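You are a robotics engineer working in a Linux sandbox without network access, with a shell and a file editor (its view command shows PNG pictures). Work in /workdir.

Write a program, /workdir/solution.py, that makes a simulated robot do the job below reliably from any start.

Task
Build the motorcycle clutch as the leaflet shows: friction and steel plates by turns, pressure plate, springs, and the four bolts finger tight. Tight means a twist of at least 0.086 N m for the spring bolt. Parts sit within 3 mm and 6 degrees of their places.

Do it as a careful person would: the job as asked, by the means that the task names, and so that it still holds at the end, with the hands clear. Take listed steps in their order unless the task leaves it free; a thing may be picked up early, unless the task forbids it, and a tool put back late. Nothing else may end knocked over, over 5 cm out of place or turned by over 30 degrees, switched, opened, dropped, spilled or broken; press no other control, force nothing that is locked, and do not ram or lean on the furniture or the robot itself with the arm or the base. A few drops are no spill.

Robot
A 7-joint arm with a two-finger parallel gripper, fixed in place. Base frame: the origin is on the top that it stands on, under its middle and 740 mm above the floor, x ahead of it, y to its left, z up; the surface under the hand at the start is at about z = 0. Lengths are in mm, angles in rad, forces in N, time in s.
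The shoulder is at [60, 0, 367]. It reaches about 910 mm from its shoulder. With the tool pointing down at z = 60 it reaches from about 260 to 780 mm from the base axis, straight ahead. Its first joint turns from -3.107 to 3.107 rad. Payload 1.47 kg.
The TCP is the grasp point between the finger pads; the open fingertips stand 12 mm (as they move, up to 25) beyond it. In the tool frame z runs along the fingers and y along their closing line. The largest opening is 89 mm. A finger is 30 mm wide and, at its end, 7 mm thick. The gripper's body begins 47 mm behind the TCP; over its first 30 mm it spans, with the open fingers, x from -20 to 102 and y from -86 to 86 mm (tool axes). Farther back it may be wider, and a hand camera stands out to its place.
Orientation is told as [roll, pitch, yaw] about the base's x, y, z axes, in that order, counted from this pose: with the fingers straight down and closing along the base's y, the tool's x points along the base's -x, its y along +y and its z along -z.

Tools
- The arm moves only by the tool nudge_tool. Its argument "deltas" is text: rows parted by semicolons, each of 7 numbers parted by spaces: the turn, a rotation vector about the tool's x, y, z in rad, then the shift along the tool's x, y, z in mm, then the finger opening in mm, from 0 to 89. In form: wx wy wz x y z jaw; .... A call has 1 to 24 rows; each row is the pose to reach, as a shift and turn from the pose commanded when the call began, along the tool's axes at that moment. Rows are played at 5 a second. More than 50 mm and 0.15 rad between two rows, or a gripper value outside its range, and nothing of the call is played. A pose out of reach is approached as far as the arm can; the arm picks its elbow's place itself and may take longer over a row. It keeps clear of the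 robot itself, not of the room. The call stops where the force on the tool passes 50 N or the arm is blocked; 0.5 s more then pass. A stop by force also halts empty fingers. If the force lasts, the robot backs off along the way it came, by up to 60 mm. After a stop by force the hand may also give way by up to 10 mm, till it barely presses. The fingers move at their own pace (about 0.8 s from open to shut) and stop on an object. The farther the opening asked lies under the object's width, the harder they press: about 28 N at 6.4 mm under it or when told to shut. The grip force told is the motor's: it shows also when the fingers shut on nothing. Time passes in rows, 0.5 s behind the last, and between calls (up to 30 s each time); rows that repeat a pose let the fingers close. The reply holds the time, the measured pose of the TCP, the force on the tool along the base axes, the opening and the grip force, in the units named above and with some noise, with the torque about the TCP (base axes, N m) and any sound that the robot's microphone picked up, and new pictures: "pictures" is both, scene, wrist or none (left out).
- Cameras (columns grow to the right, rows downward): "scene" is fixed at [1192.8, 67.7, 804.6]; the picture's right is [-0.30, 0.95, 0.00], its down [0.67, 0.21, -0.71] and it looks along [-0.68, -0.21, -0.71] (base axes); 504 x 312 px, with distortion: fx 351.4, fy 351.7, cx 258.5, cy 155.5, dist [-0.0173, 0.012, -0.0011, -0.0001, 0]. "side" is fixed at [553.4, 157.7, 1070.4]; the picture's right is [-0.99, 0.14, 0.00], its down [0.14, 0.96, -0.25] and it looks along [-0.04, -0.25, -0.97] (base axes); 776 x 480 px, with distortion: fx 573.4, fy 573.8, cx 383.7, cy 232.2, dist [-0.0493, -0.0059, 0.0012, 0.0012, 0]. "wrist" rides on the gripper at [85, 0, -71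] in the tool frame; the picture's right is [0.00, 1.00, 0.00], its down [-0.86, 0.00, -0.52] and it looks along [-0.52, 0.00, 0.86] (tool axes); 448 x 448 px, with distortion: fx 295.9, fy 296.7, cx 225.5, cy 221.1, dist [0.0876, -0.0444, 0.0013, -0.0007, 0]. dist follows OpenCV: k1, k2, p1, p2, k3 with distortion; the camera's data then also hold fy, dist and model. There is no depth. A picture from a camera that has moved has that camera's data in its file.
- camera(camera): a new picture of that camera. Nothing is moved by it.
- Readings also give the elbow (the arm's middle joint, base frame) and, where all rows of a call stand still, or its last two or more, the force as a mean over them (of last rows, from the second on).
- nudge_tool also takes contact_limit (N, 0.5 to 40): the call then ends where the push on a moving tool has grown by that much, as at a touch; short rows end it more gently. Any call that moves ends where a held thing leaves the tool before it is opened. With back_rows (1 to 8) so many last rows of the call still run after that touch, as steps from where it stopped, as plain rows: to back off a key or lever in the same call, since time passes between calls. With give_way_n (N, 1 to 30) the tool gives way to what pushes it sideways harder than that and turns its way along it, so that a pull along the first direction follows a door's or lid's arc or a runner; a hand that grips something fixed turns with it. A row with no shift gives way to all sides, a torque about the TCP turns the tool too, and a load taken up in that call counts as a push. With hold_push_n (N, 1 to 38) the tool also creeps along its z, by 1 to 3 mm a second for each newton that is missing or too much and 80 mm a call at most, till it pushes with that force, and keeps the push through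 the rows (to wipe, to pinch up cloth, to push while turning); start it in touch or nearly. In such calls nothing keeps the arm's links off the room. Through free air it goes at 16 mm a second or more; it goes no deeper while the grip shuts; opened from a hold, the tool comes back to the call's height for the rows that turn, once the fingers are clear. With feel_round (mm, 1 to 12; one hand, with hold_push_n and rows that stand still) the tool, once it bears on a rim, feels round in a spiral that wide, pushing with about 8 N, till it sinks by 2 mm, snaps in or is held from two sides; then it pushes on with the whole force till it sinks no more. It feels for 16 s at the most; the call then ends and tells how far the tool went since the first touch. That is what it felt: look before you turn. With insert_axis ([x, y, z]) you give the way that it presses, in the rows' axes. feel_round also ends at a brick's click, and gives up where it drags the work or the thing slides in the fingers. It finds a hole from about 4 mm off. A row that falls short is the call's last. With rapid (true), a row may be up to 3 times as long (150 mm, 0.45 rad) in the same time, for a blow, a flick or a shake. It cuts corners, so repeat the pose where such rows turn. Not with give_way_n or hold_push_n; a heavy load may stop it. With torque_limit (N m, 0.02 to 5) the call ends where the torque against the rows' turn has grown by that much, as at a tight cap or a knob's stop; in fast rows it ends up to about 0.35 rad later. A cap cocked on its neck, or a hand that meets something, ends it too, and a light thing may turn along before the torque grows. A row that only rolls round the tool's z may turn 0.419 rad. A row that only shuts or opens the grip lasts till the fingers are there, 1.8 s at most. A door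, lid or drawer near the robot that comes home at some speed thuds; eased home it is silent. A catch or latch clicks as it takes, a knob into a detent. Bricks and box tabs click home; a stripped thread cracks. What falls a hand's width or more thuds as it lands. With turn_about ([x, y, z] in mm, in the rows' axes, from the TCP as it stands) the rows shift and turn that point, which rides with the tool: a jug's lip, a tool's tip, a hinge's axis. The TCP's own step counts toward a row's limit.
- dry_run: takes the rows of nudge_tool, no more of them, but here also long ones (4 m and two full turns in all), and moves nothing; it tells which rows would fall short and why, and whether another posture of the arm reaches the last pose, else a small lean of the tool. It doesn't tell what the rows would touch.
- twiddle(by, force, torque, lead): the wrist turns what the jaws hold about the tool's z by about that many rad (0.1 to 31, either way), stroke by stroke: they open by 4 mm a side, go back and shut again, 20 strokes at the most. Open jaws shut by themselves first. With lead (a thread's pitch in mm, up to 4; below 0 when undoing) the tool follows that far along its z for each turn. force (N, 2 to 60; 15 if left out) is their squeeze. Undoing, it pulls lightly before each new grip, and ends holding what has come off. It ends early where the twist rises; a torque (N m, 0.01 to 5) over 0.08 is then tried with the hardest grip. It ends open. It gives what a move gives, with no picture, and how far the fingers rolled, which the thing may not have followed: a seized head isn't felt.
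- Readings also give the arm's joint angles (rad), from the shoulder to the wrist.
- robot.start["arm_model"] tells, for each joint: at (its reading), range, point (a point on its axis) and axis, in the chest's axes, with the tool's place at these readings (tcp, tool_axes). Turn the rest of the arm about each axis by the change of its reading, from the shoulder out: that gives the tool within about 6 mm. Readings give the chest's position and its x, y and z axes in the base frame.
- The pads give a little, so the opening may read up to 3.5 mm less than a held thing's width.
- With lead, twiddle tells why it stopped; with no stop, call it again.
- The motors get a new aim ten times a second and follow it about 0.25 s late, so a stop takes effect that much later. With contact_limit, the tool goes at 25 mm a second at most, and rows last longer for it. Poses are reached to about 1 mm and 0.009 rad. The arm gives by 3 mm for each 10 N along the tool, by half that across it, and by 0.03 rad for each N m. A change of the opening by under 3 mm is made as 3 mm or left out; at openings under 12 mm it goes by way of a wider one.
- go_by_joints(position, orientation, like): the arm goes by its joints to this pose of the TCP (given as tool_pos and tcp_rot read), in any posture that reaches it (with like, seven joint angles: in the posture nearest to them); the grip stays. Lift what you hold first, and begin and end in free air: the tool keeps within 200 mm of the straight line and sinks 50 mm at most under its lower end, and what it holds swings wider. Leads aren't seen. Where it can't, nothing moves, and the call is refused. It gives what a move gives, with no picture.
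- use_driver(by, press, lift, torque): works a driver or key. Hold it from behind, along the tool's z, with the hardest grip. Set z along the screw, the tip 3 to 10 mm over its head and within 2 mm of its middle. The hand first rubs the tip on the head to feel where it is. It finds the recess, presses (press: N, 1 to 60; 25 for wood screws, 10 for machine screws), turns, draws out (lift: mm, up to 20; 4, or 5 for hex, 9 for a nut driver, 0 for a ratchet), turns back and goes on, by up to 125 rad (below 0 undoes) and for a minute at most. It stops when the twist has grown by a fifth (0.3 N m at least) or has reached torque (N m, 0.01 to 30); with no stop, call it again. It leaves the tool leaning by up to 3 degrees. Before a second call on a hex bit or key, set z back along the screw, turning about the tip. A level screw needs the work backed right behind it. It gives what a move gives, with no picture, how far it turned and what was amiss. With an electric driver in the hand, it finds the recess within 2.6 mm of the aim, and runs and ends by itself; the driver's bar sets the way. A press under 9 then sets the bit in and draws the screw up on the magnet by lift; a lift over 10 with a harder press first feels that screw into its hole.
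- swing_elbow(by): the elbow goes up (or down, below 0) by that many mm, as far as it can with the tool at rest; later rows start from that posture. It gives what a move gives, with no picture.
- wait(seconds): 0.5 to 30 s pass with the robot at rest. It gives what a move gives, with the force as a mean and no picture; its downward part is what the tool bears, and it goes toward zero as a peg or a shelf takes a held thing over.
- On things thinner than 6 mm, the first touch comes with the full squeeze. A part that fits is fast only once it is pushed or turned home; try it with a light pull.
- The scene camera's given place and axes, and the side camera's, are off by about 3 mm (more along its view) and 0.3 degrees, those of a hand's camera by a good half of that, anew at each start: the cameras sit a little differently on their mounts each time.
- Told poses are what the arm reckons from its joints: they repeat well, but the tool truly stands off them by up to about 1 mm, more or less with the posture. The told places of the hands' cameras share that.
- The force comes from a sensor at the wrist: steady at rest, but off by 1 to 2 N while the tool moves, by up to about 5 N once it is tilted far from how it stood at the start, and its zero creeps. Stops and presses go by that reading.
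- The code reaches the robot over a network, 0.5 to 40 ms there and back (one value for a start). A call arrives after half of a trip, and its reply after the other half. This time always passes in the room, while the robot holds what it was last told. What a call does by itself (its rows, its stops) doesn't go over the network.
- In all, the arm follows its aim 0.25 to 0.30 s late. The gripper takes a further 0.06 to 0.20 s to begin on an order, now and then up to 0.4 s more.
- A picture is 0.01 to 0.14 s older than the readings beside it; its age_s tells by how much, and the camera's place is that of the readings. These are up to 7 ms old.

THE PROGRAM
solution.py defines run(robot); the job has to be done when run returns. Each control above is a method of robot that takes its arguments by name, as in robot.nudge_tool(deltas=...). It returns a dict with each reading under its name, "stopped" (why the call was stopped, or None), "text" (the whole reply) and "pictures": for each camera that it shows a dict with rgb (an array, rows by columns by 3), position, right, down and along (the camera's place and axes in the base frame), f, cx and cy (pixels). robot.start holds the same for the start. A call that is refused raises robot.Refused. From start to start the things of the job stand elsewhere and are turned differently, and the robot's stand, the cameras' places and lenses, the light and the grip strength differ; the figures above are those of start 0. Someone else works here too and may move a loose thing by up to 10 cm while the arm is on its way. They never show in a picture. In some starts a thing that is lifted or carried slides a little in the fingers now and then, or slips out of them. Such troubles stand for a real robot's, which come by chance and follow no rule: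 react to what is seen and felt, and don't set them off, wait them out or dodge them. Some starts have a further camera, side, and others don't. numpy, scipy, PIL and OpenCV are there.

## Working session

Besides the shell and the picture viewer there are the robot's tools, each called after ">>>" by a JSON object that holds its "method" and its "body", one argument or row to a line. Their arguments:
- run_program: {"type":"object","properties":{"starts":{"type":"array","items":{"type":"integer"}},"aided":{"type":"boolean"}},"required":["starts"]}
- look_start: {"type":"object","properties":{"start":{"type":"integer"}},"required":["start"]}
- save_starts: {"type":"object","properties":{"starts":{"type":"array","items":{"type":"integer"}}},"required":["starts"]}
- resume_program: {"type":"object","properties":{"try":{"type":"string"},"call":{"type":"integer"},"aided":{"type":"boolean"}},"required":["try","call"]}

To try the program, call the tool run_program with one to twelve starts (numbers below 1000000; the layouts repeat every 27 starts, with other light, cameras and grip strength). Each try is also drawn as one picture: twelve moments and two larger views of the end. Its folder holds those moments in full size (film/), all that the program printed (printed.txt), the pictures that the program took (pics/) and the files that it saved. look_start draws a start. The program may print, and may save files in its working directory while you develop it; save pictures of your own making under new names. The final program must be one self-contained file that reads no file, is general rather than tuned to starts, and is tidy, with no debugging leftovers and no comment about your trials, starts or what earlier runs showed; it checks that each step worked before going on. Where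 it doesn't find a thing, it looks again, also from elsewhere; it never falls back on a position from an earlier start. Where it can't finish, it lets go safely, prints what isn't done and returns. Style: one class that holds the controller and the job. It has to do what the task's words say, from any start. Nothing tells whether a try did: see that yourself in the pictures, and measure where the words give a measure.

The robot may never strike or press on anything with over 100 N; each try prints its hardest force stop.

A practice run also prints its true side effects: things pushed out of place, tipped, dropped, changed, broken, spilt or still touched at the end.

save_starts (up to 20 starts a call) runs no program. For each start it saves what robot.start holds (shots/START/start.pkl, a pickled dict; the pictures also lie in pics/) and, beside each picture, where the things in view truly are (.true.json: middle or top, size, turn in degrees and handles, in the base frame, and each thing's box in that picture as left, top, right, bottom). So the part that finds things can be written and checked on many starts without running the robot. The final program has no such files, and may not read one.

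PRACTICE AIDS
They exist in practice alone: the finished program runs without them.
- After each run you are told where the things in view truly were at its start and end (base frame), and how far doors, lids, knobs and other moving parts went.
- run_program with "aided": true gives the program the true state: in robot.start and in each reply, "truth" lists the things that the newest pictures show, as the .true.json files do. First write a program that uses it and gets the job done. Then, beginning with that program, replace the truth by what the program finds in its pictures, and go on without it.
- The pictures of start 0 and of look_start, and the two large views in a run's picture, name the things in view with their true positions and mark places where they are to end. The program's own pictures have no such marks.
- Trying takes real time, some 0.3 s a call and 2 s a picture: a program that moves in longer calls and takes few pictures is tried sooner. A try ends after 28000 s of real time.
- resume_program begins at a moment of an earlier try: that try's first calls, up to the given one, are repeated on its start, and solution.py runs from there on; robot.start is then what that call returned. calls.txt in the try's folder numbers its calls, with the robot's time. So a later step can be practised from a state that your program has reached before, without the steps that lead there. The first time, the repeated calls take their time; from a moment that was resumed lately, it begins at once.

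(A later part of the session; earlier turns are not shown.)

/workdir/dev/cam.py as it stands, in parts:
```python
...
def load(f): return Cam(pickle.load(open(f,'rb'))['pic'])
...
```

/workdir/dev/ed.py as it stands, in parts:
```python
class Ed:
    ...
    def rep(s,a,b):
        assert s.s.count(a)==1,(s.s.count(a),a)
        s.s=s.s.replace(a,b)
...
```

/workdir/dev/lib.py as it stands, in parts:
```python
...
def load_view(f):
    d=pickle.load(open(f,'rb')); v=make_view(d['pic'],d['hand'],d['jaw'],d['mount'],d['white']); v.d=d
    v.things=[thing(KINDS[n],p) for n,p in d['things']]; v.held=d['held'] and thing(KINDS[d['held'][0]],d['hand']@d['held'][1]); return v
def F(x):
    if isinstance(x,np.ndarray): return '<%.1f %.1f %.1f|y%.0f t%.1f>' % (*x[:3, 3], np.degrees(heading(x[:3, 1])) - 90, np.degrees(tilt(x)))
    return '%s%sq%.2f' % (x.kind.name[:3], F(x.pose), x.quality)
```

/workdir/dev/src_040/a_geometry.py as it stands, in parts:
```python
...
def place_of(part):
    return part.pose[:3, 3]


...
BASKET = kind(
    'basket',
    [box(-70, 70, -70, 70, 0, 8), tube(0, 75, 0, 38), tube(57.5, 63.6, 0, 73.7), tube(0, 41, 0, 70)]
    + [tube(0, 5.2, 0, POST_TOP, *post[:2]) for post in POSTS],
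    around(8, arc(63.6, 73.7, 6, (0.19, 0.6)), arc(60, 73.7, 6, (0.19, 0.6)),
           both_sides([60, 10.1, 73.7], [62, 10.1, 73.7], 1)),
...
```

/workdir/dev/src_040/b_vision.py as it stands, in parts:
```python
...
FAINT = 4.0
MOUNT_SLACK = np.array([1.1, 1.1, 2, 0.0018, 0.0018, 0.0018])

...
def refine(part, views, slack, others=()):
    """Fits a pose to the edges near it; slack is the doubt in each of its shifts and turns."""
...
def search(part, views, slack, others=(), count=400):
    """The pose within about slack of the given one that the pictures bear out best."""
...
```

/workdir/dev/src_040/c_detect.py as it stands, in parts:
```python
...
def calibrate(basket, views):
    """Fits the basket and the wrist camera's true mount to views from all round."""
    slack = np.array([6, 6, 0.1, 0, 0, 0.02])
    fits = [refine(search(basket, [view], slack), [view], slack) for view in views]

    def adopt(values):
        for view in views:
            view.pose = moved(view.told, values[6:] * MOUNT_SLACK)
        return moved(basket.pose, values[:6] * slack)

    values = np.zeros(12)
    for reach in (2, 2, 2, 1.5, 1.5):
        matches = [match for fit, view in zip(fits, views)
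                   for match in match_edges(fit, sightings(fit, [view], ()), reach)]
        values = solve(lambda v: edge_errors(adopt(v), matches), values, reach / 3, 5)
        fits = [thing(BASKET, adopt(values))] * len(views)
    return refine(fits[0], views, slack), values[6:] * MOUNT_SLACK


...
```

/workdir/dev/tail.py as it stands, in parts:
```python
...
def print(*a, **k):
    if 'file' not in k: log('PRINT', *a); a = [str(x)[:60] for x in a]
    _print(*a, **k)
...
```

```bash
cd /workdir; ls runs | tail -14; dev/lg 040_start112 200 | head -70
```

```text
039_start84
039_start85
040_start101
040_start103
040_start104
040_start107
040_start109
040_start112
040_start75
040_start76
040_start77
040_start86
040_start91
040_start92
   7    12  locate_basket v3 [bas<513.9 117.1 0.0|y0 t0.0>q0.56 ben<513.9 117.1 0.0|y0 t0.0>q0.00] 
  11    19    * nudge_tool stopped in row 10: the force on the tool changed by as much  [532.8, 135.5, 122.0] F [0.1, -0.3, 0.3] w 0.0 
  27    44  calibrate_camera  [bas<510.3 116.6 0.7|y0 t0.0>q0.56 [-1.5  2.5  0.5 -2.1  1.8 -1. ]] 
  35    63  survey  [pre<196.5 124.3 11.6|y-5 t0.8>q0.65 ste<321.1 266.4 15.1|y-1 t0.5>q0.56 ste<170.8 259.1 14.7|y-1 t0.8>q0.54 ste<328.2 99.3 14.3|y0 t1.0>q0.47 fri<850.7 258.0 15.9|y0 t0.6>q0.48 fr
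  35    63  ===== friction plate 0
  37    67  inspect fri<694.7 258.8 14.1|y0 t0.4>q0.65  
  37    67  plan_grasp {cost=1.16 least=0.50 depth=4.00 width=21 opening=27 pose=<642.5 258.7 35.3|y-90 t0.4> touch=False total=2.52}  
  47    84  pick  [21.20 fri<-1.1 52.2 21.2|y-90 t0.7>q0.00 [ 0.4  0.9  0.   1.4 -0.1  0.8 -1.1]] 
  48    84    measure_held fri<693.1 250.5 31.2|y-1 t0.3>q0.62 [fri<-3.2 51.3 20.8|y-88 t0.8>q0.62 21.20 v17 true-est [0.9 3.5 2.8] tilt 0] 
  48    84    plan_release {cost=0.48 step=step seat=<0.0 0.0 51.0|y-90 t0.0> pose=<512.0 167.9 72.7|y-178 t0.8> rise=29.00 total=3.77}  
  52    90    measure_held fri<510.7 116.6 120.8|y-90 t0.0>q0.62 [fri<-2.8 51.2 20.8|y-88 t0.8>q0.62 21.20 v18 true-est [ 3.3 -0.6  3.2] tilt 0] 
  54    92    measure_held fri<509.8 117.4 104.5|y-90 t0.1>q0.61 [fri<-2.6 51.4 21.1|y-88 t0.7>q0.61 21.20 v19 true-est [ 3.2 -1.4  3.5] tilt 0] 
  59    99  place  [<511.1 168.6 133.9|y-178 t0.8> 0 [0.3 0.4 0.  2.2 0.  0.6 0.3]] 
  65   108  sight_fitted fri<510.2 116.2 53.8|y-14 t1.9>q0.39 v21 
  65   108  ===== steel plate 1
  67   112  inspect ste<319.2 261.9 13.0|y-1 t0.5>q0.58  
  67   112  plan_grasp {cost=0.66 least=0.50 depth=4.00 width=17 opening=23 pose=<271.6 262.8 34.3|y-91 t0.5> touch=False total=4.07}  
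  77   128  pick  [16.80 ste<-0.4 47.7 20.8|y-90 t0.8>q0.00 [ 0.9  0.3  0.   2.7 -0.   0.1 -0.6]] 
  78   129    measure_held ste<315.7 261.4 29.4|y-1 t0.2>q0.53 [ste<-1.0 46.7 21.1|y-90 t0.8>q0.53 16.80 v25 true-est [1.3 3.6 3.6] tilt 0] 
  78   129    plan_release {cost=0.52 step=step seat=<0.0 0.0 53.3|y-90 t0.0> pose=<511.5 163.2 75.4|y-180 t0.8> rise=35.70 total=6.95}  
  82   134    measure_held ste<510.5 116.7 121.3|y-90 t0.2>q0.45 [ste<-0.7 46.8 20.6|y-90 t0.6>q0.45 16.80 v26 true-est [ 3.5 -0.7  2.7] tilt 0] 
  84   137    measure_held ste<509.6 117.2 103.5|y-90 t0.2>q0.47 [ste<-0.3 47.0 20.5|y-90 t0.7>q0.47 16.80 v27 true-est [ 3.4 -1.2  3.5] tilt 0] 
  89   143  place  [<509.5 163.9 142.1|y-180 t0.3> 0 [0.3 0.3 0.  2.2 0.  0.6 0.3]] 
  95   152  sight_fitted ste<510.0 116.1 56.6|y4 t3.7>q0.36 v29 
  95   152  PRINT Setback: the steel plate is not in its seat.
  95   152  ===== steel plate 1
  99   162  inspect   
 159   405  search_for  [ste<170.8 259.1 14.7|y-1 t0.8>q0.54 ste<328.2 99.3 14.3|y0 t1.0>q0.47] (131s)
 161   416  inspect ste<327.2 98.4 12.9|y0 t0.6>q0.66  
 161   416  plan_grasp {cost=1.27 least=0.50 depth=4.00 width=17 opening=23 pose=<374.8 98.5 34.2|y-90 t0.6> touch=False total=4.54}  
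 173   437  pick  [16.80 ste<0.3 -47.7 21.0|y-90 t0.5>q0.00 [ 0.3  0.3  0.   2.7  0.   0.1 -1.3]] 
 174   437    measure_held ste<323.5 92.0 29.9|y2 t0.2>q0.56 [ste<-1.1 -48.8 20.7|y-92 t0.7>q0.56 16.80 v65 true-est [1.5 4.  3.1] tilt 0] 
 174   437    plan_release {cost=0.26 step=step seat=<0.0 0.0 53.3|y-90 t0.0> pose=<509.8 67.9 74.6|y-182 t0.7> rise=26.70 total=3.52}  
 178   443    measure_held ste<510.1 117.0 121.5|y-90 t0.4>q0.57 [ste<-0.5 -48.9 20.4|y-92 t0.7>q0.57 16.80 v66 true-est [ 3.9 -1.   2.5] tilt 0] 
 180   445    measure_held ste<510.3 115.2 102.6|y-90 t0.1>q0.58 [ste<-0.6 -48.4 20.7|y-92 t0.7>q0.58 16.80 v67 true-est [ 3.7 -1.2  3.4] tilt 0] 
 186   453  place  [<509.1 67.5 135.9|y-182 t0.6> 0 [ 0.2  0.3 -0.   2.3 -0.   0.5  0.2]] 
 192   463  sight_fitted ste<511.1 115.2 60.7|y4 t2.4>q0.40 v69 
 192   463  PRINT Setback: the steel plate is not in its seat.
 192   463  ===== steel plate 1
 252   704  search_for  [ste<170.8 259.1 14.7|y-1 t0.8>q0.54 ste<511.1 115.2 60.7|y4 t2.4>q0.40] (123s)
 256   717  inspect   
 317   948  search_for  [ste<170.8 259.1 14.7|y-1 t0.8>q0.54] (114s)
 319   957  inspect ste<168.9 255.5 13.7|y-1 t0.8>q0.61  
 319   957  plan_grasp {cost=0.53 least=0.50 depth=4.00 width=17 opening=23 pose=<216.8 254.5 34.3|y-91 t0.8> touch=False total=3.80}  
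 335   978  pick  [16.80 ste<0.8 -47.7 20.9|y-90 t0.5>q0.00 [ 1.   0.3  0.   2.8  0.   0.  -0.6]] 
 336   979    measure_held ste<165.0 253.2 30.1|y1 t0.4>q0.55 [ste<-1.0 -48.5 20.6|y-92 t0.2>q0.55 16.80 v135 true-est [1.  3.8 2.9] tilt 0] 
 336   979    plan_release {cost=0.27 step=step seat=<0.0 0.0 53.3|y-90 t0.0> pose=<509.9 68.1 74.5|y-182 t0.2> rise=26.70 total=3.66}  
 340   984    measure_held ste<510.7 118.0 120.6|y-90 t0.2>q0.55 [ste<-1.0 -48.6 20.8|y-92 t0.5>q0.55 16.80 v136 true-est [ 3.3 -1.   3.4] tilt 0] 
 342   986    measure_held ste<510.1 115.2 102.9|y-90 t0.3>q0.57 [ste<-0.8 -48.6 20.9|y-92 t0.5>q0.57 16.80 v137 true-est [ 3.9 -1.2  3.1] tilt 0] 
 347   993  place  [<509.2 66.8 135.5|y-182 t0.5> 0 [ 0.2  0.3 -0.   2.3  0.   0.5  0.2]] 
 351   998  sight_fitted ste<508.2 116.9 55.8|y-3 t0.5>q0.45 v138 
 351   998  ===== friction plate 2
 353  1000  inspect fri<693.3 97.9 13.6|y0 t0.3>q0.65  
 353  1000  plan_grasp {cost=1.43 least=0.50 depth=4.00 width=21 opening=27 pose=<745.6 98.1 34.4|y-90 t0.3> touch=False total=3.14}  
 364  1017  pick  [21.60 fri<-0.4 -52.2 21.6|y-90 t0.5>q0.00 [ 0.1  1.2  0.   1.  -0.   1.  -1.4]] 
 365  1018    measure_held fri<693.1 89.4 31.3|y3 t0.4>q0.63 [fri<-3.1 -53.4 20.8|y-93 t0.2>q0.63 21.60 v142 true-est [0.9 4.6 2.7] tilt 0] 
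 365  1018    plan_release {cost=0.30 step=step seat=<0.0 0.0 55.6|y-90 t0.0> pose=<510.2 63.2 77.1|y-183 t0.2> rise=22.90 total=3.32}  
 369  1024    measure_held fri<510.2 115.9 120.7|y-90 t0.1>q0.65 [fri<-2.9 -53.0 20.9|y-93 t0.2>q0.65 21.60 v143 true-est [ 3.8 -0.9  3.3] tilt 0] 
 371  1026    measure_held fri<511.1 116.3 103.8|y-90 t0.1>q0.65 [fri<-2.6 -53.3 21.0|y-93 t0.2>q0.65 21.60 v144 true-est [ 3.9 -1.3  3.2] tilt 0] 
 376  1033  place  [<510.1 61.3 134.1|y-183 t0.4> 0 [ 0.2  0.3 -0.   2.3  0.   0.5  0.2]] 
 380  1038  sight_fitted fri<508.1 117.5 59.6|y-0 t1.2>q0.56 v145 
 380  1038  ===== steel plate 3
 441  1255  search_for  [] (103s)
 503  1486  search_for  [] (114s)
 503  1486  PRINT Setback: no steel plate is to be seen.
 503  1486  ===== steel plate 3
 565  1715  search_for  [] (111s)
 627  1947  search_for  [] (111s)
 627  1947  PRINT Setback: no steel plate is to be seen.
 627  1947  ===== steel plate 3
```

```bash
cd /workdir; for d in runs/040_* runs/039_*; do echo $d $(grep -m1 calibrate_camera $d/log.txt | cut -c30-130) $(grep -m1 'measure_held' $d/log.txt | grep -o 'true-est.*') ; done; sed -n 1,30p runs/040_start112/c.txt | cut -c1-250; ls runs/040_start112 | head -20
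```

```text
runs/040_start101 [bas<478.2 -100.9 -0.1|y-225 t0.0>q0.56 [ 1.3 -1.2 -1.6 -1. 1.6 -0.6]] true-est [-0.3 -0. -0.9] tilt 0]
runs/040_start103 [bas<510.5 16.7 0.3|y-0 t0.0>q0.57 [-1.6 -0.9 0.7 2.4 0.1 -0.9]] true-est [-0.4 -0.7 -1.7] tilt 0]
runs/040_start104 [bas<510.5 116.7 0.1|y-0 t0.0>q0.58 [-0.7 0.4 -1. -1.2 1.1 -0.6]] true-est [ 0.1 -0.2 -1.6] tilt 0]
runs/040_start107 [bas<508.9 116.4 0.2|y0 t0.0>q0.55 [-1.3 -1.1 3.1 1.3 2.6 0.8]] true-est [ 0.6 -0.1 -1.2] tilt 0]
runs/040_start109 [bas<475.9 -287.8 0.3|y-225 t0.0>q0.53 [ 0. -0.3 -5.8 2.1 -1.5 0.1]] true-est [ 0.1 0.1 -1.2] tilt 0]
runs/040_start112 [bas<510.3 116.6 0.7|y0 t0.0>q0.56 [-1.5 2.5 0.5 -2.1 1.8 -1. ]] true-est [0.9 3.5 2.8] tilt 0]
runs/040_start75 [bas<509.4 116.5 -0.3|y-0 t0.0>q0.56 [ 0.4 0.4 -1.3 2.4 0.9 -0.2]] true-est [ 0.6 0.7 -1.1] tilt 0]
runs/040_start76 [bas<510.5 16.8 0.0|y-0 t0.0>q0.56 [-0.8 0.5 0.4 -4.2 -0.3 -0.7]] true-est [-0.3 0.5 -1. ] tilt 0]
runs/040_start77 [bas<510.6 116.6 0.3|y0 t0.0>q0.58 [-0.6 0.8 -1.6 -2.8 4.8 0.2]] true-est [-0.9 0.1 -1.4] tilt 0]
runs/040_start86 [bas<443.7 -207.9 0.1|y-225 t0.0>q0.57 [ 0.6 0.3 0.9 -1.2 -2.2 0. ]] true-est [-0.7 0.3 -1.4] tilt 0]
runs/040_start91 [bas<444.2 -206.8 0.1|y-225 t0.0>q0.55 [-1.3 -0.2 0.1 -1.9 -1. -0.1]] true-est [-1.2 -0.8 -0.9] tilt 0]
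runs/040_start92 [bas<510.2 116.7 0.7|y-0 t0.0>q0.57 [-2. -1.6 -3.3 -3.6 -0.9 -0.6]] true-est [-0.4 -0.5 -2. ] tilt 0]
runs/039_start73 [bas<478.7 -172.3 1.0|y-225 t0.0>q0.57 [ 0.5 0.3 3. -1.8 5.9 -0.9]] true-est [ 0. 0.3 -2.8] tilt 0]
runs/039_start74 [bas<479.2 -100.8 0.0|y-225 t0.0>q0.58 [-0.6 1.7 0.5 -2.5 1.6 -0.4]] true-est [-0.1 -0.3 -0.5] tilt 0]
runs/039_start75 [bas<509.4 116.5 -0.2|y-0 t0.0>q0.55 [ 0.5 0.2 -1.2 2.1 0.5 -0.2]] true-est [-0.1 -0.4 -0.7] tilt 0]
runs/039_start76 [bas<510.4 16.8 0.2|y-0 t0.0>q0.56 [-1. 0.5 0.2 -4.6 0.3 -0.9]] true-est [-0.7 -0.6 -1.5] tilt 0]
runs/039_start77 [bas<510.6 116.6 0.2|y0 t0.0>q0.57 [-0.7 0.7 -1.4 -2.9 4.7 0.3]] true-est [-0.6 -0.3 -1.4] tilt 0]
runs/039_start78 [bas<479.1 -172.1 0.5|y-225 t0.0>q0.58 [ 0.4 -1.1 0.8 2. 5.5 0.1]] true-est [-1.1 -0.3 -1. ] tilt 0]
runs/039_start79 [bas<510.0 16.8 0.1|y0 t0.0>q0.56 [ 0.6 0.2 -2.3 0.5 0.9 -0.2]] true-est [ 0.3 -0.2 -1.2] tilt 0]
runs/039_start80 [bas<510.7 116.4 0.3|y-0 t0.0>q0.57 [ 0.9 1.8 1.8 -1.2 1.2 0. ]] true-est [-0.3 0.4 -1.9] tilt 0]
runs/039_start82 [bas<475.8 -287.5 -0.1|y-225 t0.0>q0.56 [ 0.5 0.7 1.3 -2.1 1.9 0.9]] true-est [ 0.5 0.2 -1. ] tilt 0]
runs/039_start83 [bas<477.9 -172.2 -0.3|y-225 t0.0>q0.57 [-0.9 -1.5 0.4 -2.9 2.4 -0.5]] true-est [ 0.3 0.2 -0.4] tilt 0]
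runs/039_start84 [bas<510.0 17.2 0.0|y0 t0.0>q0.58 [ 1. 1. 1.3 -0.1 2.2 -0.3]] true-est [-0. -0.9 -1.3] tilt 0]
runs/039_start85 [bas<510.4 117.0 0.5|y0 t0.0>q0.58 [-1.5 0.3 1.2 -1. 0.8 -0.1]] true-est [-0.5 -0.6 -1.5] tilt 0]
1 glide locate_basket nudge_tool  0.0000 -0.0000 0.0000 -0.324 -0.216 -107.899 89.0 {} -> [461.1, 268.9, 400.7] [-0.002, -0.005, 0.0] F [-0.1, 0.1, 0.2] w 88.8 None
2 g prepare swing_elbow  {'by': 300} -> [461.2, 269.1, 400.5] [-0.003, -0.003, 0.0] F [0.0, 0.0, -0.1] w 88.8 None
3 swing travel go_by_joints  {'position': [482.16129073248635, 2.118576958309859e-08, 455.1449017432685]} -> [481.6, -0.5, 454.9] [-0.002, 0.548, 3.14] F [-0.6, -0.4, -1.0] w 88.8 None
4 look _look2 nudge_tool 0.0000 0.0000 0.0000 0.000 0.000 0.000 89.0 {'pictures': 'wrist'} -> [481.7, -0.2, 455.0] [0.0, 0.546, -3.14] F [-0.6, -0.4, -0.9] w 88.8 None
5 swing travel go_by_joints  {'position': [475.77181911162666, 115.6849346630658, 415.1377533229805]} -> [475.9, 116.0, 415.4] [0.0, 0.544, 3.138] F [-0.4, -0.6, -1.0] w 88.8 None
6 look _look2 nudge_tool 0.0000 0.0000 0.0000 0.000 0.000 0.000 89.0 {'pictures': 'wrist'} -> [476.0, 115.6, 415.6] [0.0, 0.544, 3.138] F [-0.5, -0.6, -1.0] w 88.8 None
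7 look _look2 nudge_tool 0.0000 0.0000 0.0000 0.000 0.000 0.000 89.0 {'pictures': 'wrist'} -> [476.0, 115.6, 415.5] [0.0, 0.544, 3.138] F [-0.4, -0.6, -0.9] w 88.8 None
8 set_opening feel_height nudge_tool  0.0000 0.0000 0.0000 0.000 0.000 0.000 0.0 {} -> [475.7, 115.9, 415.1] [0.003, 0.55, 3.14] F [-0.6, -0.6, -0.9] w 0.0 None
9 swing travel go_by_joints  {'position': [532.9262010655974, 136.23324277860365, 159.29999996278738]} -> [533.3, 136.8, 158.9] [0.0, -0.002, -2.892] F [0.2, -0.3, -0.4] w 0.0 None
10 glide move nudge_tool -0.0000 0.0020 -0.0032 -0.443 0.457 29.601 0.0 {} -> [532.3, 136.2, 129.9] [0.0, 0.001, -2.883] F [-0.2, -0.3, -0.1] w 0.0 None
11 glide feel_height nudge_tool  -0.0000 -0.0010 0.0058 0.599 0.128 14.601 0.0 {'contact_limit': 1.5} -> [532.8, 135.5, 122.0] [0.0, 0.002, -2.887] F [0.1, -0.3, 0.3] w 0.0 stopped in row 10: the force on the tool changed by as much as was asked; the
12 glide move nudge_tool  -0.0000 -0.0020 0.0018 0.391 -0.678 -42.299 0.0 {} -> [532.7, 135.9, 163.8] [0.002, 0.002, -2.887] F [0.1, -0.2, -0.2] w 0.0 None
13 set_opening feel_height nudge_tool  0.0000 0.0000 0.0000 0.000 0.000 0.000 89.0 {} -> [533.0, 136.1, 163.8] [0.002, 0.002, -2.894] F [0.0, -0.3, -0.3] w 88.8 None
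14 swing travel go_by_joints  {'position': [486.1102727163362, 109.88647997560503, 216.72075347937775]} -> [485.6, 109.5, 216.7] [0.0, 0.503, -2.889] F [-0.6, -0.2, -1.2] w 88.8 None
15 look _look2 nudge_tool 0.0000 0.0000 0.0000 0.000 0.000 0.000 89.0 {'pictures': 'wrist'} -> [486.1, 109.7, 216.7] [0.0, 0.501, -2.888] F [-0.3, -0.5, -0.9] w 88.8 None
16 swing travel go_by_joints  {'position': [518.038870705459, 118.13481431637155, 147.93444056709035]} -> [517.9, 118.0, 147.9] [0.002, 0.047, -2.888] F [0.4, -0.3, -0.1] w 88.8 None
17 glide move nudge_tool 0.0020 0.0030 0.0008 -0.052 -0.105 4.685 89.0 {} -> [518.0, 118.4, 143.4] [0.002, 0.049, -2.888] F [-0.2, -0.2, 0.0] w 88.8 None
18 look _look2 nudge_tool 0.0000 0.0000 0.0000 0.000 0.000 0.000 89.0 {'pictures': 'wrist'} -> [518.0, 118.3, 143.3] [0.002, 0.049, -2.888] F [-0.2, -0.4, 0.0] w 88.8 None
19 glide move nudge_tool 0.0000 0.0000 -0.0000 0.231 0.009 -4.717 89.0 {} -> [518.0, 118.3, 148.0] [0.002, 0.049, -2.888] F [-0.1, -0.2, -0.1] w 88.8 None
20 swing travel go_by_joints  {'position': [513.3702543896766, 123.613274006209, 156.86466937342215]} -> [513.2, 123.5, 156.6] [0.0, 0.101, -1.487] F [0.0, -0.2, -0.1] w 88.8 None
21 look _look2 nudge_tool 0.0000 0.0000 0.0000 0.000 0.000 0.000 89.0 {'pictures': 'wrist'} -> [513.7, 123.5, 157.1] [0.002, 0.101, -1.489] F [0.4, -0.1, 0.1] w 88.8 None
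22 swing travel go_by_joints  {'position': [490.91159637894435, 123.89938207423643, 168.54999990011066]} -> [491.0, 124.2, 168.2] [-0.005, -0.002, -0.286] F [0.0, -0.4, -0.1] w 88.8 None
23 look _look2 nudge_tool 0.0000 0.0000 0.0000 0.000 0.000 0.000 89.0 {'pictures': 'wrist'} -> [491.2, 124.3, 168.2] [-0.005, -0.002, -0.288] F [0.0, -0.4, -0.1] w 88.8 None
24 swing travel go_by_joints  {'position': [516.6080913177309, 111.08056931373457, 156.8646694956082]} -> [516.8, 110.9, 156.5] [0.002, 0.098, 1.995] F [-0.2, -0.3, -0.2] w 88.8 None
25 look _look2 nudge_tool 0.0000 0.0000 0.0000 0.000 0.000 0.000 89.0 {'pictures': 'wrist'} -> [516.8, 110.9, 156.5] [0.002, 0.098, 1.995] F [-0.2, -0.2, -0.2] w 88.8 None
26 swing travel go_by_joints  {'position': [497.0984509482231, 99.9519081375937, 168.54999989994707]} -> [496.8, 100.5, 168.8] [-0.004, 0.0, 0.793] F [0.2, 0.0, -0.2] w 88.8 None
27 look _look2 nudge_tool 0.0000 0.0000 0.0000 0.000 0.000 0.000 89.0 {'pictures': 'wrist'} -> [496.7, 100.0, 168.8] [-0.004, 0.0, 0.796] F [0.2, -0.2, -0.1] w 88.8 None
28 swing travel go_by_joints  {'position': [231.6992173337327, 208.51253110718943, 313.772105887329]} -> [231.9, 208.5, 314.2] [-0.005, 0.546, 2.094] F [-1.0, -0.2, -0.7] w 88.8 None
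29 look _look2 nudge_tool 0.0000 0.0000 0.0000 0.000 0.000 0.000 89.0 {'pictures': 'wrist'} -> [231.9, 208.3, 314.0] [-0.002, 0.546, 2.093] F [-1.0, -0.2, -1.1] w 88.8 None
30 swing travel go_by_joints  {'position': [738.1101787708026, 195.50530703840226, 313.77256133227473]} -> [738.4, 194.8, 313.4] [0.002, 0.548, 2.617] F [-0.6, -0.3, -1.3] w 88.8 None
c.txt
calls.txt
film
film.png
log.txt
pics
printed.txt
solution.py
state0.pkl
state173.pkl
state186.pkl
state192.pkl
state335.pkl
state347.pkl
state35.pkl
state351.pkl
state364.pkl
state376.pkl
state380.pkl
state47.pkl
```

```bash
cd /workdir; cat > dev/t40.py <<'E'
import sys
exec(open('/workdir/dev/lib.py').read())
for run in sys.argv[1:]:
    d=pickle.load(open(f'runs/{run}/v005.pkl','rb'))
    T=d['truth']; T=T['things'] if isinstance(T,dict) else T
    print(run,[(t['name'],t['centre'],t.get('size')) for t in T if 'bask' in t['name'] or 'clutch' in t['name']][:3])
E
python3 dev/t40.py 040_start112 040_start104 040_start77 040_start92 039_start85; cat runs/040_start112/printed.txt | tail -30 | cut -c1-200
```

```text
040_start112 [('clutch spring', [589.0, 208.0, 8.0], [17.0, 17.0, 22.0]), ('clutch spring', [513.0, 213.0, 8.0], [17.0, 17.0, 22.0]), ('clutch spring', [478.0, 200.0, 11.0], [17.0, 17.0, 22.0])]
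040_start104 [('clutch spring', [603.0, 247.0, 17.0], [17.0, 17.0, 22.0]), ('clutch spring', [540.0, 240.0, 17.0], [17.0, 17.0, 22.0]), ('clutch spring', [464.0, 201.0, 11.0], [17.0, 17.0, 22.0])]
040_start77 [('clutch spring', [603.0, 247.0, 17.0], [17.0, 17.0, 22.0]), ('clutch spring', [540.0, 240.0, 17.0], [17.0, 17.0, 22.0]), ('clutch spring', [464.0, 201.0, 11.0], [17.0, 17.0, 22.0])]
040_start92 [('clutch spring', [588.0, 215.0, 8.0], [17.0, 17.0, 22.0]), ('clutch spring', [539.0, 226.0, 11.0], [17.0, 17.0, 22.0]), ('clutch spring', [498.0, 201.0, 11.0], [17.0, 17.0, 22.0])]
039_start85 [('clutch spring', [589.0, 208.0, 8.0], [17.0, 17.0, 22.0]), ('clutch spring', [513.0, 213.0, 8.0], [17.0, 17.0, 22.0]), ('clutch spring', [478.0, 200.0, 11.0], [17.0, 17.0, 22.0])]
Setback: the steel plate is not in its seat.
Setback: the steel plate is not in its seat.
Setback: no steel plate is to be seen.
Setback: no steel plate is to be seen.
Setback: no steel plate is to be seen.
Not fitted: steel plate, friction plate, steel plate, friction plate, pr
fitted 3 real 2724
```

```bash
cd /workdir; cat > dev/t40.py <<'E'
import sys
exec(open('/workdir/dev/lib.py').read())
for run in sys.argv[1:]:
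  print(run)
  for v in (5,17,19,21,29):
    d=pickle.load(open(f'runs/{run}/v%03d.pkl'%v,'rb'))
    T=d['truth']; T=T['things'] if isinstance(T,dict) else T
    print('  ',v,d['by'],[(t['name'],t['centre']) for t in T if 'spring' not in t['name'] and 'bolt' not in t['name']][:6])
E
python3 dev/t40.py 040_start112 039_start85 | cut -c1-400; diff <(cut -c1-150 runs/039_start85/log.txt | head -12) <(cut -c1-150 runs/040_start112/log.txt | head -12)
```

```text
040_start112
   5 calibrate_camera [('friction plate', [695.0, 257.0, 18.0]), ('steel plate', [319.0, 265.0, 17.0]), ('friction plate', [695.0, 97.0, 18.0]), ('steel plate', [325.0, 97.0, 17.0]), ('friction plate', [850.0, 257.0, 18.0]), ('steel plate', [167.0, 258.0, 17.0])]
   17 place [('friction plate', [694.0, 254.0, 34.0]), ('steel plate', [319.0, 265.0, 17.0]), ('friction plate', [695.0, 97.0, 18.0]), ('steel plate', [325.0, 97.0, 17.0]), ('friction plate', [850.0, 257.0, 18.0]), ('steel plate', [167.0, 258.0, 17.0])]
   19 aim [('friction plate', [513.0, 116.0, 108.0]), ('steel plate', [319.0, 265.0, 17.0]), ('friction plate', [695.0, 97.0, 18.0]), ('steel plate', [325.0, 97.0, 17.0]), ('friction plate', [850.0, 257.0, 18.0]), ('steel plate', [167.0, 258.0, 17.0])]
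   21 look_at [('friction plate', [510.0, 117.0, 51.0]), ('steel plate', [319.0, 265.0, 17.0]), ('friction plate', [695.0, 97.0, 18.0]), ('steel plate', [325.0, 97.0, 17.0]), ('friction plate', [850.0, 257.0, 18.0]), ('steel plate', [167.0, 258.0, 17.0])]
   29 look_at [('friction plate', [510.0, 117.0, 51.0]), ('steel plate', [511.0, 117.0, 53.0]), ('friction plate', [695.0, 97.0, 18.0]), ('steel plate', [325.0, 97.0, 17.0]), ('friction plate', [850.0, 257.0, 18.0]), ('steel plate', [167.0, 258.0, 17.0])]
039_start85
   5 calibrate_camera [('friction plate', [695.0, 257.0, 18.0]), ('steel plate', [319.0, 265.0, 17.0]), ('friction plate', [695.0, 97.0, 18.0]), ('steel plate', [325.0, 97.0, 17.0]), ('friction plate', [850.0, 257.0, 18.0]), ('steel plate', [167.0, 258.0, 17.0])]
   17 place [('friction plate', [695.0, 257.0, 34.0]), ('steel plate', [319.0, 265.0, 17.0]), ('friction plate', [695.0, 97.0, 18.0]), ('steel plate', [325.0, 97.0, 17.0]), ('friction plate', [850.0, 257.0, 18.0]), ('steel plate', [167.0, 258.0, 17.0])]
   19 aim [('friction plate', [509.0, 116.0, 102.0]), ('steel plate', [319.0, 265.0, 17.0]), ('friction plate', [695.0, 97.0, 18.0]), ('steel plate', [325.0, 97.0, 17.0]), ('friction plate', [850.0, 257.0, 18.0]), ('steel plate', [167.0, 258.0, 17.0])]
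   21 look_at [('friction plate', [510.0, 118.0, 51.0]), ('steel plate', [319.0, 265.0, 17.0]), ('friction plate', [695.0, 97.0, 18.0]), ('steel plate', [325.0, 97.0, 17.0]), ('friction plate', [850.0, 257.0, 18.0]), ('steel plate', [167.0, 258.0, 17.0])]
   29 pick [('friction plate', [510.0, 118.0, 51.0]), ('steel plate', [510.0, 118.0, 53.0]), ('friction plate', [695.0, 97.0, 18.0]), ('steel plate', [325.0, 97.0, 17.0]), ('friction plate', [850.0, 257.0, 18.0]), ('steel plate', [167.0, 258.0, 17.0])]
1,12c1,12
<    7    13  locate_basket v3 [bas<511.5 115.8 0.0|y0 t0.0>q0.58 ben<511.5 115.8 0.0|y0 t0.0>q0.00] 
<   11    20    * nudge_tool stopped in row 11: the force on the tool changed by as much  [530.5, 134.5, 121.8] F [-0.3, 0.0, 0.5] w 0.0 
<   27    45  calibrate_camera  [bas<510.4 117.0 0.5|y0 t0.0>q0.58 [-1.5  0.3  1.2 -1.   0.8 -0.1]] 
<   35    67  survey  [pre<193.7 122.9 16.8|y-4 t0.7>q0.65 ste<318.7 265.5 19.4|y-1 t0.6>q0.56 ste<167.9 258.1 19.8|y-1 t0.4>q0.56 ste<325.8 98.0 19.3|y
<   35    67  ===== friction plate 0
<   37    71  inspect fri<695.6 256.8 19.8|y0 t0.5>q0.65  
<   37    71  plan_grasp {cost=1.16 least=0.50 depth=4.00 width=21 opening=27 pose=<643.6 256.6 41.3|y-90 t0.5> touch=False total=2.53}  
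<   47    87  pick  [21.10 fri<-0.1 52.2 21.7|y-90 t0.8>q0.00 [ 0.4  0.9  0.   1.4 -0.   0.8 -1.1]] 
<   48    88    measure_held fri<695.5 257.6 35.5|y1 t0.2>q0.63 [fri<0.1 52.3 21.8|y-90 t0.8>q0.63 21.10 v17 true-est [-0.5 -0.6 -1.5] tilt 0] 
<   48    88    plan_release {cost=0.54 step=step seat=<0.0 0.0 51.0|y-90 t0.0> pose=<510.2 169.1 73.9|y-180 t0.8> rise=27.50 total=2.37}  
<   52    94    measure_held fri<511.7 117.2 121.6|y-90 t0.1>q0.62 [fri<0.5 52.5 21.9|y-90 t0.8>q0.62 21.10 v18 true-est [-0.7 -0.2 -1.6] tilt 0] 
<   54    96    measure_held fri<510.0 116.1 103.9|y-90 t0.3>q0.62 [fri<0.4 52.4 22.0|y-90 t0.9>q0.62 21.10 v19 true-est [-1.  -0.1 -1.9] tilt 0] 
---
>    7    12  locate_basket v3 [bas<513.9 117.1 0.0|y0 t0.0>q0.56 ben<513.9 117.1 0.0|y0 t0.0>q0.00] 
>   11    19    * nudge_tool stopped in row 10: the force on the tool changed by as much  [532.8, 135.5, 122.0] F [0.1, -0.3, 0.3] w 0.0 
>   27    44  calibrate_camera  [bas<510.3 116.6 0.7|y0 t0.0>q0.56 [-1.5  2.5  0.5 -2.1  1.8 -1. ]] 
>   35    63  survey  [pre<196.5 124.3 11.6|y-5 t0.8>q0.65 ste<321.1 266.4 15.1|y-1 t0.5>q0.56 ste<170.8 259.1 14.7|y-1 t0.8>q0.54 ste<328.2 99.3 14.3|y
>   35    63  ===== friction plate 0
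>   37    67  inspect fri<694.7 258.8 14.1|y0 t0.4>q0.65  
>   37    67  plan_grasp {cost=1.16 least=0.50 depth=4.00 width=21 opening=27 pose=<642.5 258.7 35.3|y-90 t0.4> touch=False total=2.52}  
>   47    84  pick  [21.20 fri<-1.1 52.2 21.2|y-90 t0.7>q0.00 [ 0.4  0.9  0.   1.4 -0.1  0.8 -1.1]] 
>   48    84    measure_held fri<693.1 250.5 31.2|y-1 t0.3>q0.62 [fri<-3.2 51.3 20.8|y-88 t0.8>q0.62 21.20 v17 true-est [0.9 3.5 2.8] tilt 0] 
>   48    84    plan_release {cost=0.48 step=step seat=<0.0 0.0 51.0|y-90 t0.0> pose=<512.0 167.9 72.7|y-178 t0.8> rise=29.00 total=3.77}  
>   52    90    measure_held fri<510.7 116.6 120.8|y-90 t0.0>q0.62 [fri<-2.8 51.2 20.8|y-88 t0.8>q0.62 21.20 v18 true-est [ 3.3 -0.6  3.2] tilt 0] 
>   54    92    measure_held fri<509.8 117.4 104.5|y-90 t0.1>q0.61 [fri<-2.6 51.4 21.1|y-88 t0.7>q0.61 21.20 v19 true-est [ 3.2 -1.4  3.5] tilt 0] 
```

```bash
cd /workdir; cat > dev/t41.py <<'E'
import sys
exec(open('/workdir/dev/lib.py').read())
for run in sys.argv[1:]:
    print(run)
    views=[load_view(f'runs/{run}/v%03d.pkl'%k) for k in range(3,11)]
    views=[v for v in views if v.d['by'] in('calibrate_camera','locate_basket')]
    b=[t for t in views[-1].things if t.kind is BASKET][0]
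    print(F(b), views[0].focal, views[0].centre, views[0].lens)
    for v in views:
        f=refine(search(b,[v],np.array([6,6,8,0,0,.02])),[v],np.array([6,6,8,0,0,.02]))
        print('  ',v.d['call'],F(f), 'range %.0f'%norm(v.pose[:3,3]-place_of(b)-70*Z), v.d['pic'].get('age_s'), inv(v.hand)[:3]@v.told[:,3])
    bb,m=calibrate(b,views); print(F(bb),m*[1,1,1,1e3,1e3,1e3])
    for v in views:
        f=refine(search(bb,[v],np.array([6,6,8,0,0,.02])),[v],np.array([6,6,8,0,0,.02]))
        print('  ',F(f))
E
python3 dev/t41.py 040_start112 039_start85 040_start92
```

```text
040_start112
bas<513.9 117.1 0.7|y0 t0.0>q0.00 [295.9 296.7] [225.5 221.1] [ 0.09 -0.04  0.   -0.    0.  ]
   7 bas<513.9 117.0 -5.4|y0 t0.0>q0.56 range 450 0.043 [ 85.46   0.47 -71.14]
   15 bas<511.7 118.1 -4.8|y0 t0.0>q0.67 range 250 0.024 [ 85.63   0.45 -71.45]
   18 bas<509.1 116.4 -5.3|y0 t0.0>q0.66 range 171 0.053 [ 84.93   0.46 -71.53]
   21 bas<510.2 115.4 -5.4|y0 t0.0>q0.65 range 185 0.046 [ 84.48  -0.08 -71.14]
   23 bas<511.5 115.8 -5.4|y0 t0.0>q0.64 range 200 0.025 [ 84.85  -0.4  -70.97]
   25 bas<510.2 117.1 -5.3|y0 t0.0>q0.72 range 186 0.05 [ 85.57   0.23 -71.17]
   27 bas<511.5 117.1 -5.2|y0 t0.0>q0.68 range 202 0.029 [ 85.07  -0.58 -71.2 ]
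bas<510.3 116.6 0.7|y0 t0.0>q0.47 [-1.53  2.47  0.48 -2.11  1.78 -1.04]
   bas<510.5 117.8 -5.9|y0 t0.0>q0.56
   bas<508.5 118.3 -5.2|y0 t0.0>q0.66
   bas<506.2 116.9 -4.3|y0 t0.0>q0.66
   bas<509.3 112.5 -4.5|y0 t0.0>q0.65
   bas<513.7 114.0 -4.2|y0 t0.0>q0.64
   bas<510.1 120.1 -4.4|y0 t0.0>q0.72
   bas<514.2 118.2 -4.0|y0 t0.0>q0.69
039_start85
bas<511.5 115.8 0.5|y0 t0.0>q0.00 [295.9 296.7] [225.5 221.1] [ 0.09 -0.04  0.   -0.    0.  ]
   7 bas<511.5 115.9 1.6|y0 t0.0>q0.58 range 450 0.026 [ 85.63   0.44 -70.93]
   15 bas<511.1 116.1 1.7|y0 t0.0>q0.68 range 249 0.049 [ 85.28   0.42 -71.14]
   18 bas<511.8 116.0 1.1|y0 t0.0>q0.69 range 171 0.028 [ 85.11   0.3  -71.05]
   21 bas<511.5 118.0 1.3|y0 t0.0>q0.65 range 185 0.024 [ 84.76   0.06 -71.12]
   23 bas<509.9 118.4 1.3|y0 t0.0>q0.66 range 201 0.05 [ 84.9   -0.23 -71.17]
   25 bas<509.5 115.5 1.7|y0 t0.0>q0.74 range 186 0.046 [ 85.6    0.16 -71.37]
   27 bas<508.6 117.3 1.4|y0 t0.0>q0.70 range 201 0.043 [ 85.21  -0.39 -71.2 ]
bas<510.4 117.0 0.5|y0 t0.0>q0.76 [-1.46  0.29  1.25 -1.05  0.8  -0.11]
   bas<510.8 117.0 0.4|y0 t0.0>q0.58
   bas<510.2 117.2 0.5|y0 t0.0>q0.68
   bas<510.5 117.0 0.3|y0 t0.0>q0.69
   bas<510.3 117.0 0.4|y0 t0.0>q0.65
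   bas<510.5 116.9 0.6|y0 t0.0>q0.66
   bas<510.3 116.9 0.9|y0 t0.0>q0.74
   bas<510.3 117.1 0.6|y0 t0.0>q0.70
040_start92
bas<510.3 114.1 0.6|y-0 t0.0>q0.00 [295.9 296.7] [225.5 221.1] [ 0.09 -0.04  0.   -0.    0.  ]
   7 bas<510.3 114.0 -3.1|y-0 t0.0>q0.58 range 450 0.017 [ 85.17  -0.29 -71.18]
   15 bas<510.0 114.7 -2.8|y-0 t0.0>q0.67 range 250 0.032 [ 85.38  -0.47 -71.13]
   18 bas<508.3 114.0 -2.0|y-0 t0.0>q0.67 range 172 0.034 [ 85.1   -0.37 -71.05]
   21 bas<512.6 114.6 -2.0|y-0 t0.0>q0.65 range 186 0.025 [ 85.65  -0.2  -70.93]
   23 bas<513.4 118.0 -2.0|y-0 t0.0>q0.65 range 201 0.04 [ 85.15   0.09 -71.03]
   25 bas<507.1 117.9 -1.8|y-0 t0.0>q0.73 range 186 0.022 [ 84.71   0.19 -71.32]
   27 bas<510.4 120.0 -1.8|y-0 t0.0>q0.69 range 201 0.037 [ 85.06   0.41 -71.3 ]
bas<510.2 116.7 0.7|y-0 t0.0>q0.75 [-2.01 -1.59 -3.33 -3.57 -0.95 -0.57]
   bas<510.3 116.5 0.3|y-0 t0.0>q0.58
   bas<510.2 117.1 0.5|y-0 t0.0>q0.67
   bas<510.2 116.7 0.6|y-0 t0.0>q0.67
   bas<510.2 116.8 0.7|y-0 t0.0>q0.65
   bas<510.3 116.6 0.5|y-0 t0.0>q0.65
   bas<510.1 116.7 0.9|y-0 t0.0>q0.73
   bas<510.2 116.7 0.7|y-0 t0.0>q0.69
```

```bash
cd /workdir; python3 - <<'E'
exec(open('/workdir/dev/ed.py').read())
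with Ed('src/c_detect.py') as e:
    e.rep("""    slack = np.array([6, 6, 0.1, 0, 0, 0.02])
    fits = [refine(search(basket, [view], slack), [view], slack) for view in views]
""","""    loose, slack = np.array([6, 6, 10, 0, 0, 0.02]), np.array([6, 6, 0.1, 0, 0, 0.02])
    fits = [refine(search(basket, [view], loose, count=800), [view], loose) for view in views]
""")
    e.rep("""    for reach in (2, 2, 2, 1.5, 1.5):
        matches = [match for fit""","""    for reach, scale in ((2, 4), (2, 0.7), (2, 0.7), (1.5, 0.5), (1.5, 0.5)):
        matches = [match for fit""")
    e.rep("values, reach / 3, 5)","values, scale, 5)")
with Ed('src/b_vision.py') as e:
    e.rep("MOUNT_SLACK = np.array([1.1, 1.1, 2,","MOUNT_SLACK = np.array([1.1, 1.1, 2.5,")
E
cat > dev/t42.py <<'E'
import sys
exec(open('/workdir/dev/lib.py').read())
from multiprocessing import Pool
def f(run):
  try:
    views=[load_view(f'{run}/v%03d.pkl'%k) for k in range(1,16)]
    old=views[-1].d['mount']
    views=[v for v in views if v.d['by'] in('calibrate_camera','locate_basket')]
    b=[t for t in views[-1].things if t.kind is BASKET][0]
    bb,m=calibrate(b,views)
    return '%s %d %s %s d %s'%(run[5:],len(views),F(bb),np.round(m*[1,1,1,1e3,1e3,1e3],1),np.round((m-old)[:3],1))
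  except Exception as e: return run+repr(e)
with Pool(6) as p:
    for r in p.map(f,sorted(glob.glob('runs/03[6-9]_*')+glob.glob('runs/040_*'))): print(r)
E
nproc; OMP_NUM_THREADS=1 python3 dev/t42.py
```

```text
2
runs/036_start47KeyError('room of the leaflet')
037_start54 7 bas<479.3 -171.7 -0.0|y-225 t0.0>q0.75 [-0.3  1.8  0.3 -1.6  3.1 -0.4] d [-0.  0.  0.]
037_start55 7 bas<475.6 -287.7 -0.2|y-225 t0.0>q0.74 [-0.1  1.1 -2.2 -1.6 -2.  -0.3] d [ 0. -0. -0.]
037_start57 7 bas<509.7 17.4 -0.1|y0 t0.0>q0.75 [ 1.2  0.5  2.8  0.7  1.3 -0.7] d [ 0. -0.  0.]
037_start58 7 bas<510.5 116.4 -0.2|y-0 t0.0>q0.76 [ 0.8 -0.2  4.1 -0.4 -0.4 -0.6] d [-0. -0.  0.]
037_start59 7 bas<442.9 -207.0 0.2|y-225 t0.0>q0.73 [-0.4  1.8 -0.9 -3.3  1.   0.1] d [ 0. -0. -0.]
037_start62 7 bas<540.8 132.1 0.4|y-0 t0.0>q0.73 [-1.3  0.9  1.1 -3.6  6.4 -0.9] d [ 0. -0.  0.]
038_start60 7 bas<509.7 116.6 0.1|y-0 t0.0>q0.75 [ 0.4  1.  -2.2  0.9  0.3 -0.1] d [-0.  0. -0.]
038_start61 7 bas<443.3 -136.5 0.2|y-225 t0.0>q0.75 [ 0.5 -0.8  3.2  2.8  1.9  0.6] d [ 0. -0.  0.]
038_start63 7 bas<477.3 -172.3 -0.4|y-225 t0.0>q0.76 [ 0.7 -0.1 -0.3 -2.3  2.8  0.2] d [ 0. -0.  0.]
038_start64 7 bas<443.2 -207.6 0.2|y-225 t0.0>q0.74 [-0.7 -1.5  0.3 -4.7  3.  -0.5] d [-0. -0.  0.]
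038_start65 7 bas<509.8 117.2 -0.1|y0 t0.0>q0.76 [-0.9 -0.1 -3.2 -3.6  2.8 -0.6] d [-0.  0. -0.]
038_start66 7 bas<478.6 -172.1 0.5|y-225 t0.0>q0.75 [-3.   0.1  0.3  0.9  2.3  0.3] d [-0. -0.  0.]
038_start67 7 bas<510.0 117.4 0.2|y0 t0.0>q0.76 [ 0.2 -0.7  0.9 -0.9  1.5  0.3] d [-0.  0.  0.]
038_start68 7 bas<509.5 116.7 0.1|y0 t0.0>q0.75 [ 0.1  1.   1.7  0.3  4.4 -0.8] d [ 0. -0.  0.]
038_start69 7 bas<509.6 116.8 0.0|y0 t0.0>q0.74 [ 0.3 -0.8 -1.4 -0.9  2.2 -0. ] d [-0.  0. -0.]
038_start70 7 bas<509.7 117.0 -0.2|y-0 t0.0>q0.74 [ 1.2 -1.   3.3  0.6 -1.9 -0.1] d [-0. -0.  0.]
038_start71 7 bas<443.7 -136.0 0.0|y-225 t0.0>q0.74 [-0.2  0.1  1.2  0.9 -1.7  0.5] d [ 0. -0.  0.]
038_start72 7 bas<509.8 117.0 -0.0|y-0 t0.0>q0.75 [-0.3 -0.  -2.1  1.5  1.9  0.1] d [ 0.  0. -0.]
039_start73 7 bas<478.7 -172.3 1.0|y-225 t0.0>q0.74 [ 0.5  0.3  3.  -1.9  6.  -0.8] d [-0. -0.  0.]
039_start74 7 bas<479.2 -100.8 0.0|y-225 t0.0>q0.76 [-0.6  1.7  0.5 -2.5  1.6 -0.4] d [ 0. -0.  0.]
039_start75 7 bas<509.4 116.5 -0.2|y-0 t0.0>q0.75 [ 0.5  0.2 -1.2  2.1  0.5 -0.2] d [ 0.  0. -0.]
039_start76 7 bas<510.4 16.8 0.2|y-0 t0.0>q0.74 [-1.   0.5  0.2 -4.6  0.3 -0.9] d [-0. -0.  0.]
039_start77 7 bas<510.6 116.6 0.2|y0 t0.0>q0.75 [-0.7  0.7 -1.4 -2.8  4.7  0.3] d [ 0.  0. -0.]
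039_start78 7 bas<479.1 -172.1 0.5|y-225 t0.0>q0.75 [ 0.4 -1.1  0.8  2.   5.5  0.1] d [-0. -0.  0.]
039_start79 7 bas<510.0 16.8 0.1|y0 t0.0>q0.76 [ 0.6  0.2 -2.3  0.5  0.9 -0.2] d [ 0.  0. -0.]
039_start80 7 bas<510.7 116.4 0.3|y-0 t0.0>q0.75 [ 0.9  1.8  1.8 -1.2  1.3  0. ] d [-0. -0.  0.]
039_start82 7 bas<475.8 -287.5 -0.1|y-225 t0.0>q0.74 [ 0.5  0.7  1.3 -2.1  1.9  0.9] d [-0.  0.  0.]
039_start83 7 bas<477.9 -172.2 -0.3|y-225 t0.0>q0.75 [-0.9 -1.5  0.4 -2.9  2.4 -0.5] d [ 0. -0.  0.]
039_start84 7 bas<510.0 17.2 0.0|y0 t0.0>q0.75 [ 1.   1.   1.3 -0.1  2.2 -0.3] d [ 0. -0.  0.]
039_start85 7 bas<510.4 117.0 0.5|y0 t0.0>q0.76 [-1.5  0.3  1.3 -1.   0.8 -0.1] d [0. 0. 0.]
040_start101 7 bas<478.2 -100.9 -0.1|y-225 t0.0>q0.76 [ 1.3 -1.2 -1.6 -1.   1.6 -0.6] d [ 0.  0. -0.]
040_start103 7 bas<510.5 16.7 0.3|y-0 t0.0>q0.75 [-1.6 -0.9  0.7  2.4  0.1 -0.8] d [-0. -0.  0.]
040_start104 7 bas<510.5 116.7 0.1|y-0 t0.0>q0.74 [-0.7  0.4 -1.  -1.2  1.1 -0.6] d [-0. -0. -0.]
040_start107 7 bas<508.9 116.4 0.2|y0 t0.0>q0.76 [-1.3 -1.1  3.1  1.2  2.6  0.8] d [ 0. -0.  0.]
040_start109 7 bas<475.9 -287.8 0.3|y-225 t0.0>q0.72 [ 0.  -0.3 -5.8  2.1 -1.5  0.1] d [-0.  0. -0.]
040_start112 7 bas<510.3 116.4 0.7|y0 t0.0>q0.73 [-0.2  1.  -5.6 -4.6  2.3  0.6] d [ 1.4 -1.4 -6.1]
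040_start75 7 bas<509.4 116.5 -0.3|y-0 t0.0>q0.75 [ 0.4  0.4 -1.3  2.4  0.9 -0.2] d [ 0.  0. -0.]
040_start76 7 bas<510.5 16.8 0.0|y-0 t0.0>q0.75 [-0.8  0.5  0.4 -4.2 -0.3 -0.7] d [-0.  0.  0.]
040_start77 7 bas<510.6 116.6 0.3|y0 t0.0>q0.75 [-0.6  0.8 -1.6 -2.8  4.8  0.2] d [ 0.  0. -0.]
040_start86 7 bas<443.7 -207.9 0.1|y-225 t0.0>q0.75 [ 0.6  0.3  0.9 -1.2 -2.2  0. ] d [-0. -0.  0.]
040_start91 7 bas<444.2 -206.8 0.1|y-225 t0.0>q0.75 [-1.2 -0.2  0.1 -1.9 -1.  -0.1] d [ 0. -0.  0.]
040_start92 7 bas<510.2 116.7 0.7|y-0 t0.0>q0.75 [-2.  -1.6 -3.3 -3.6 -0.9 -0.6] d [-0.  0. -0.]
```

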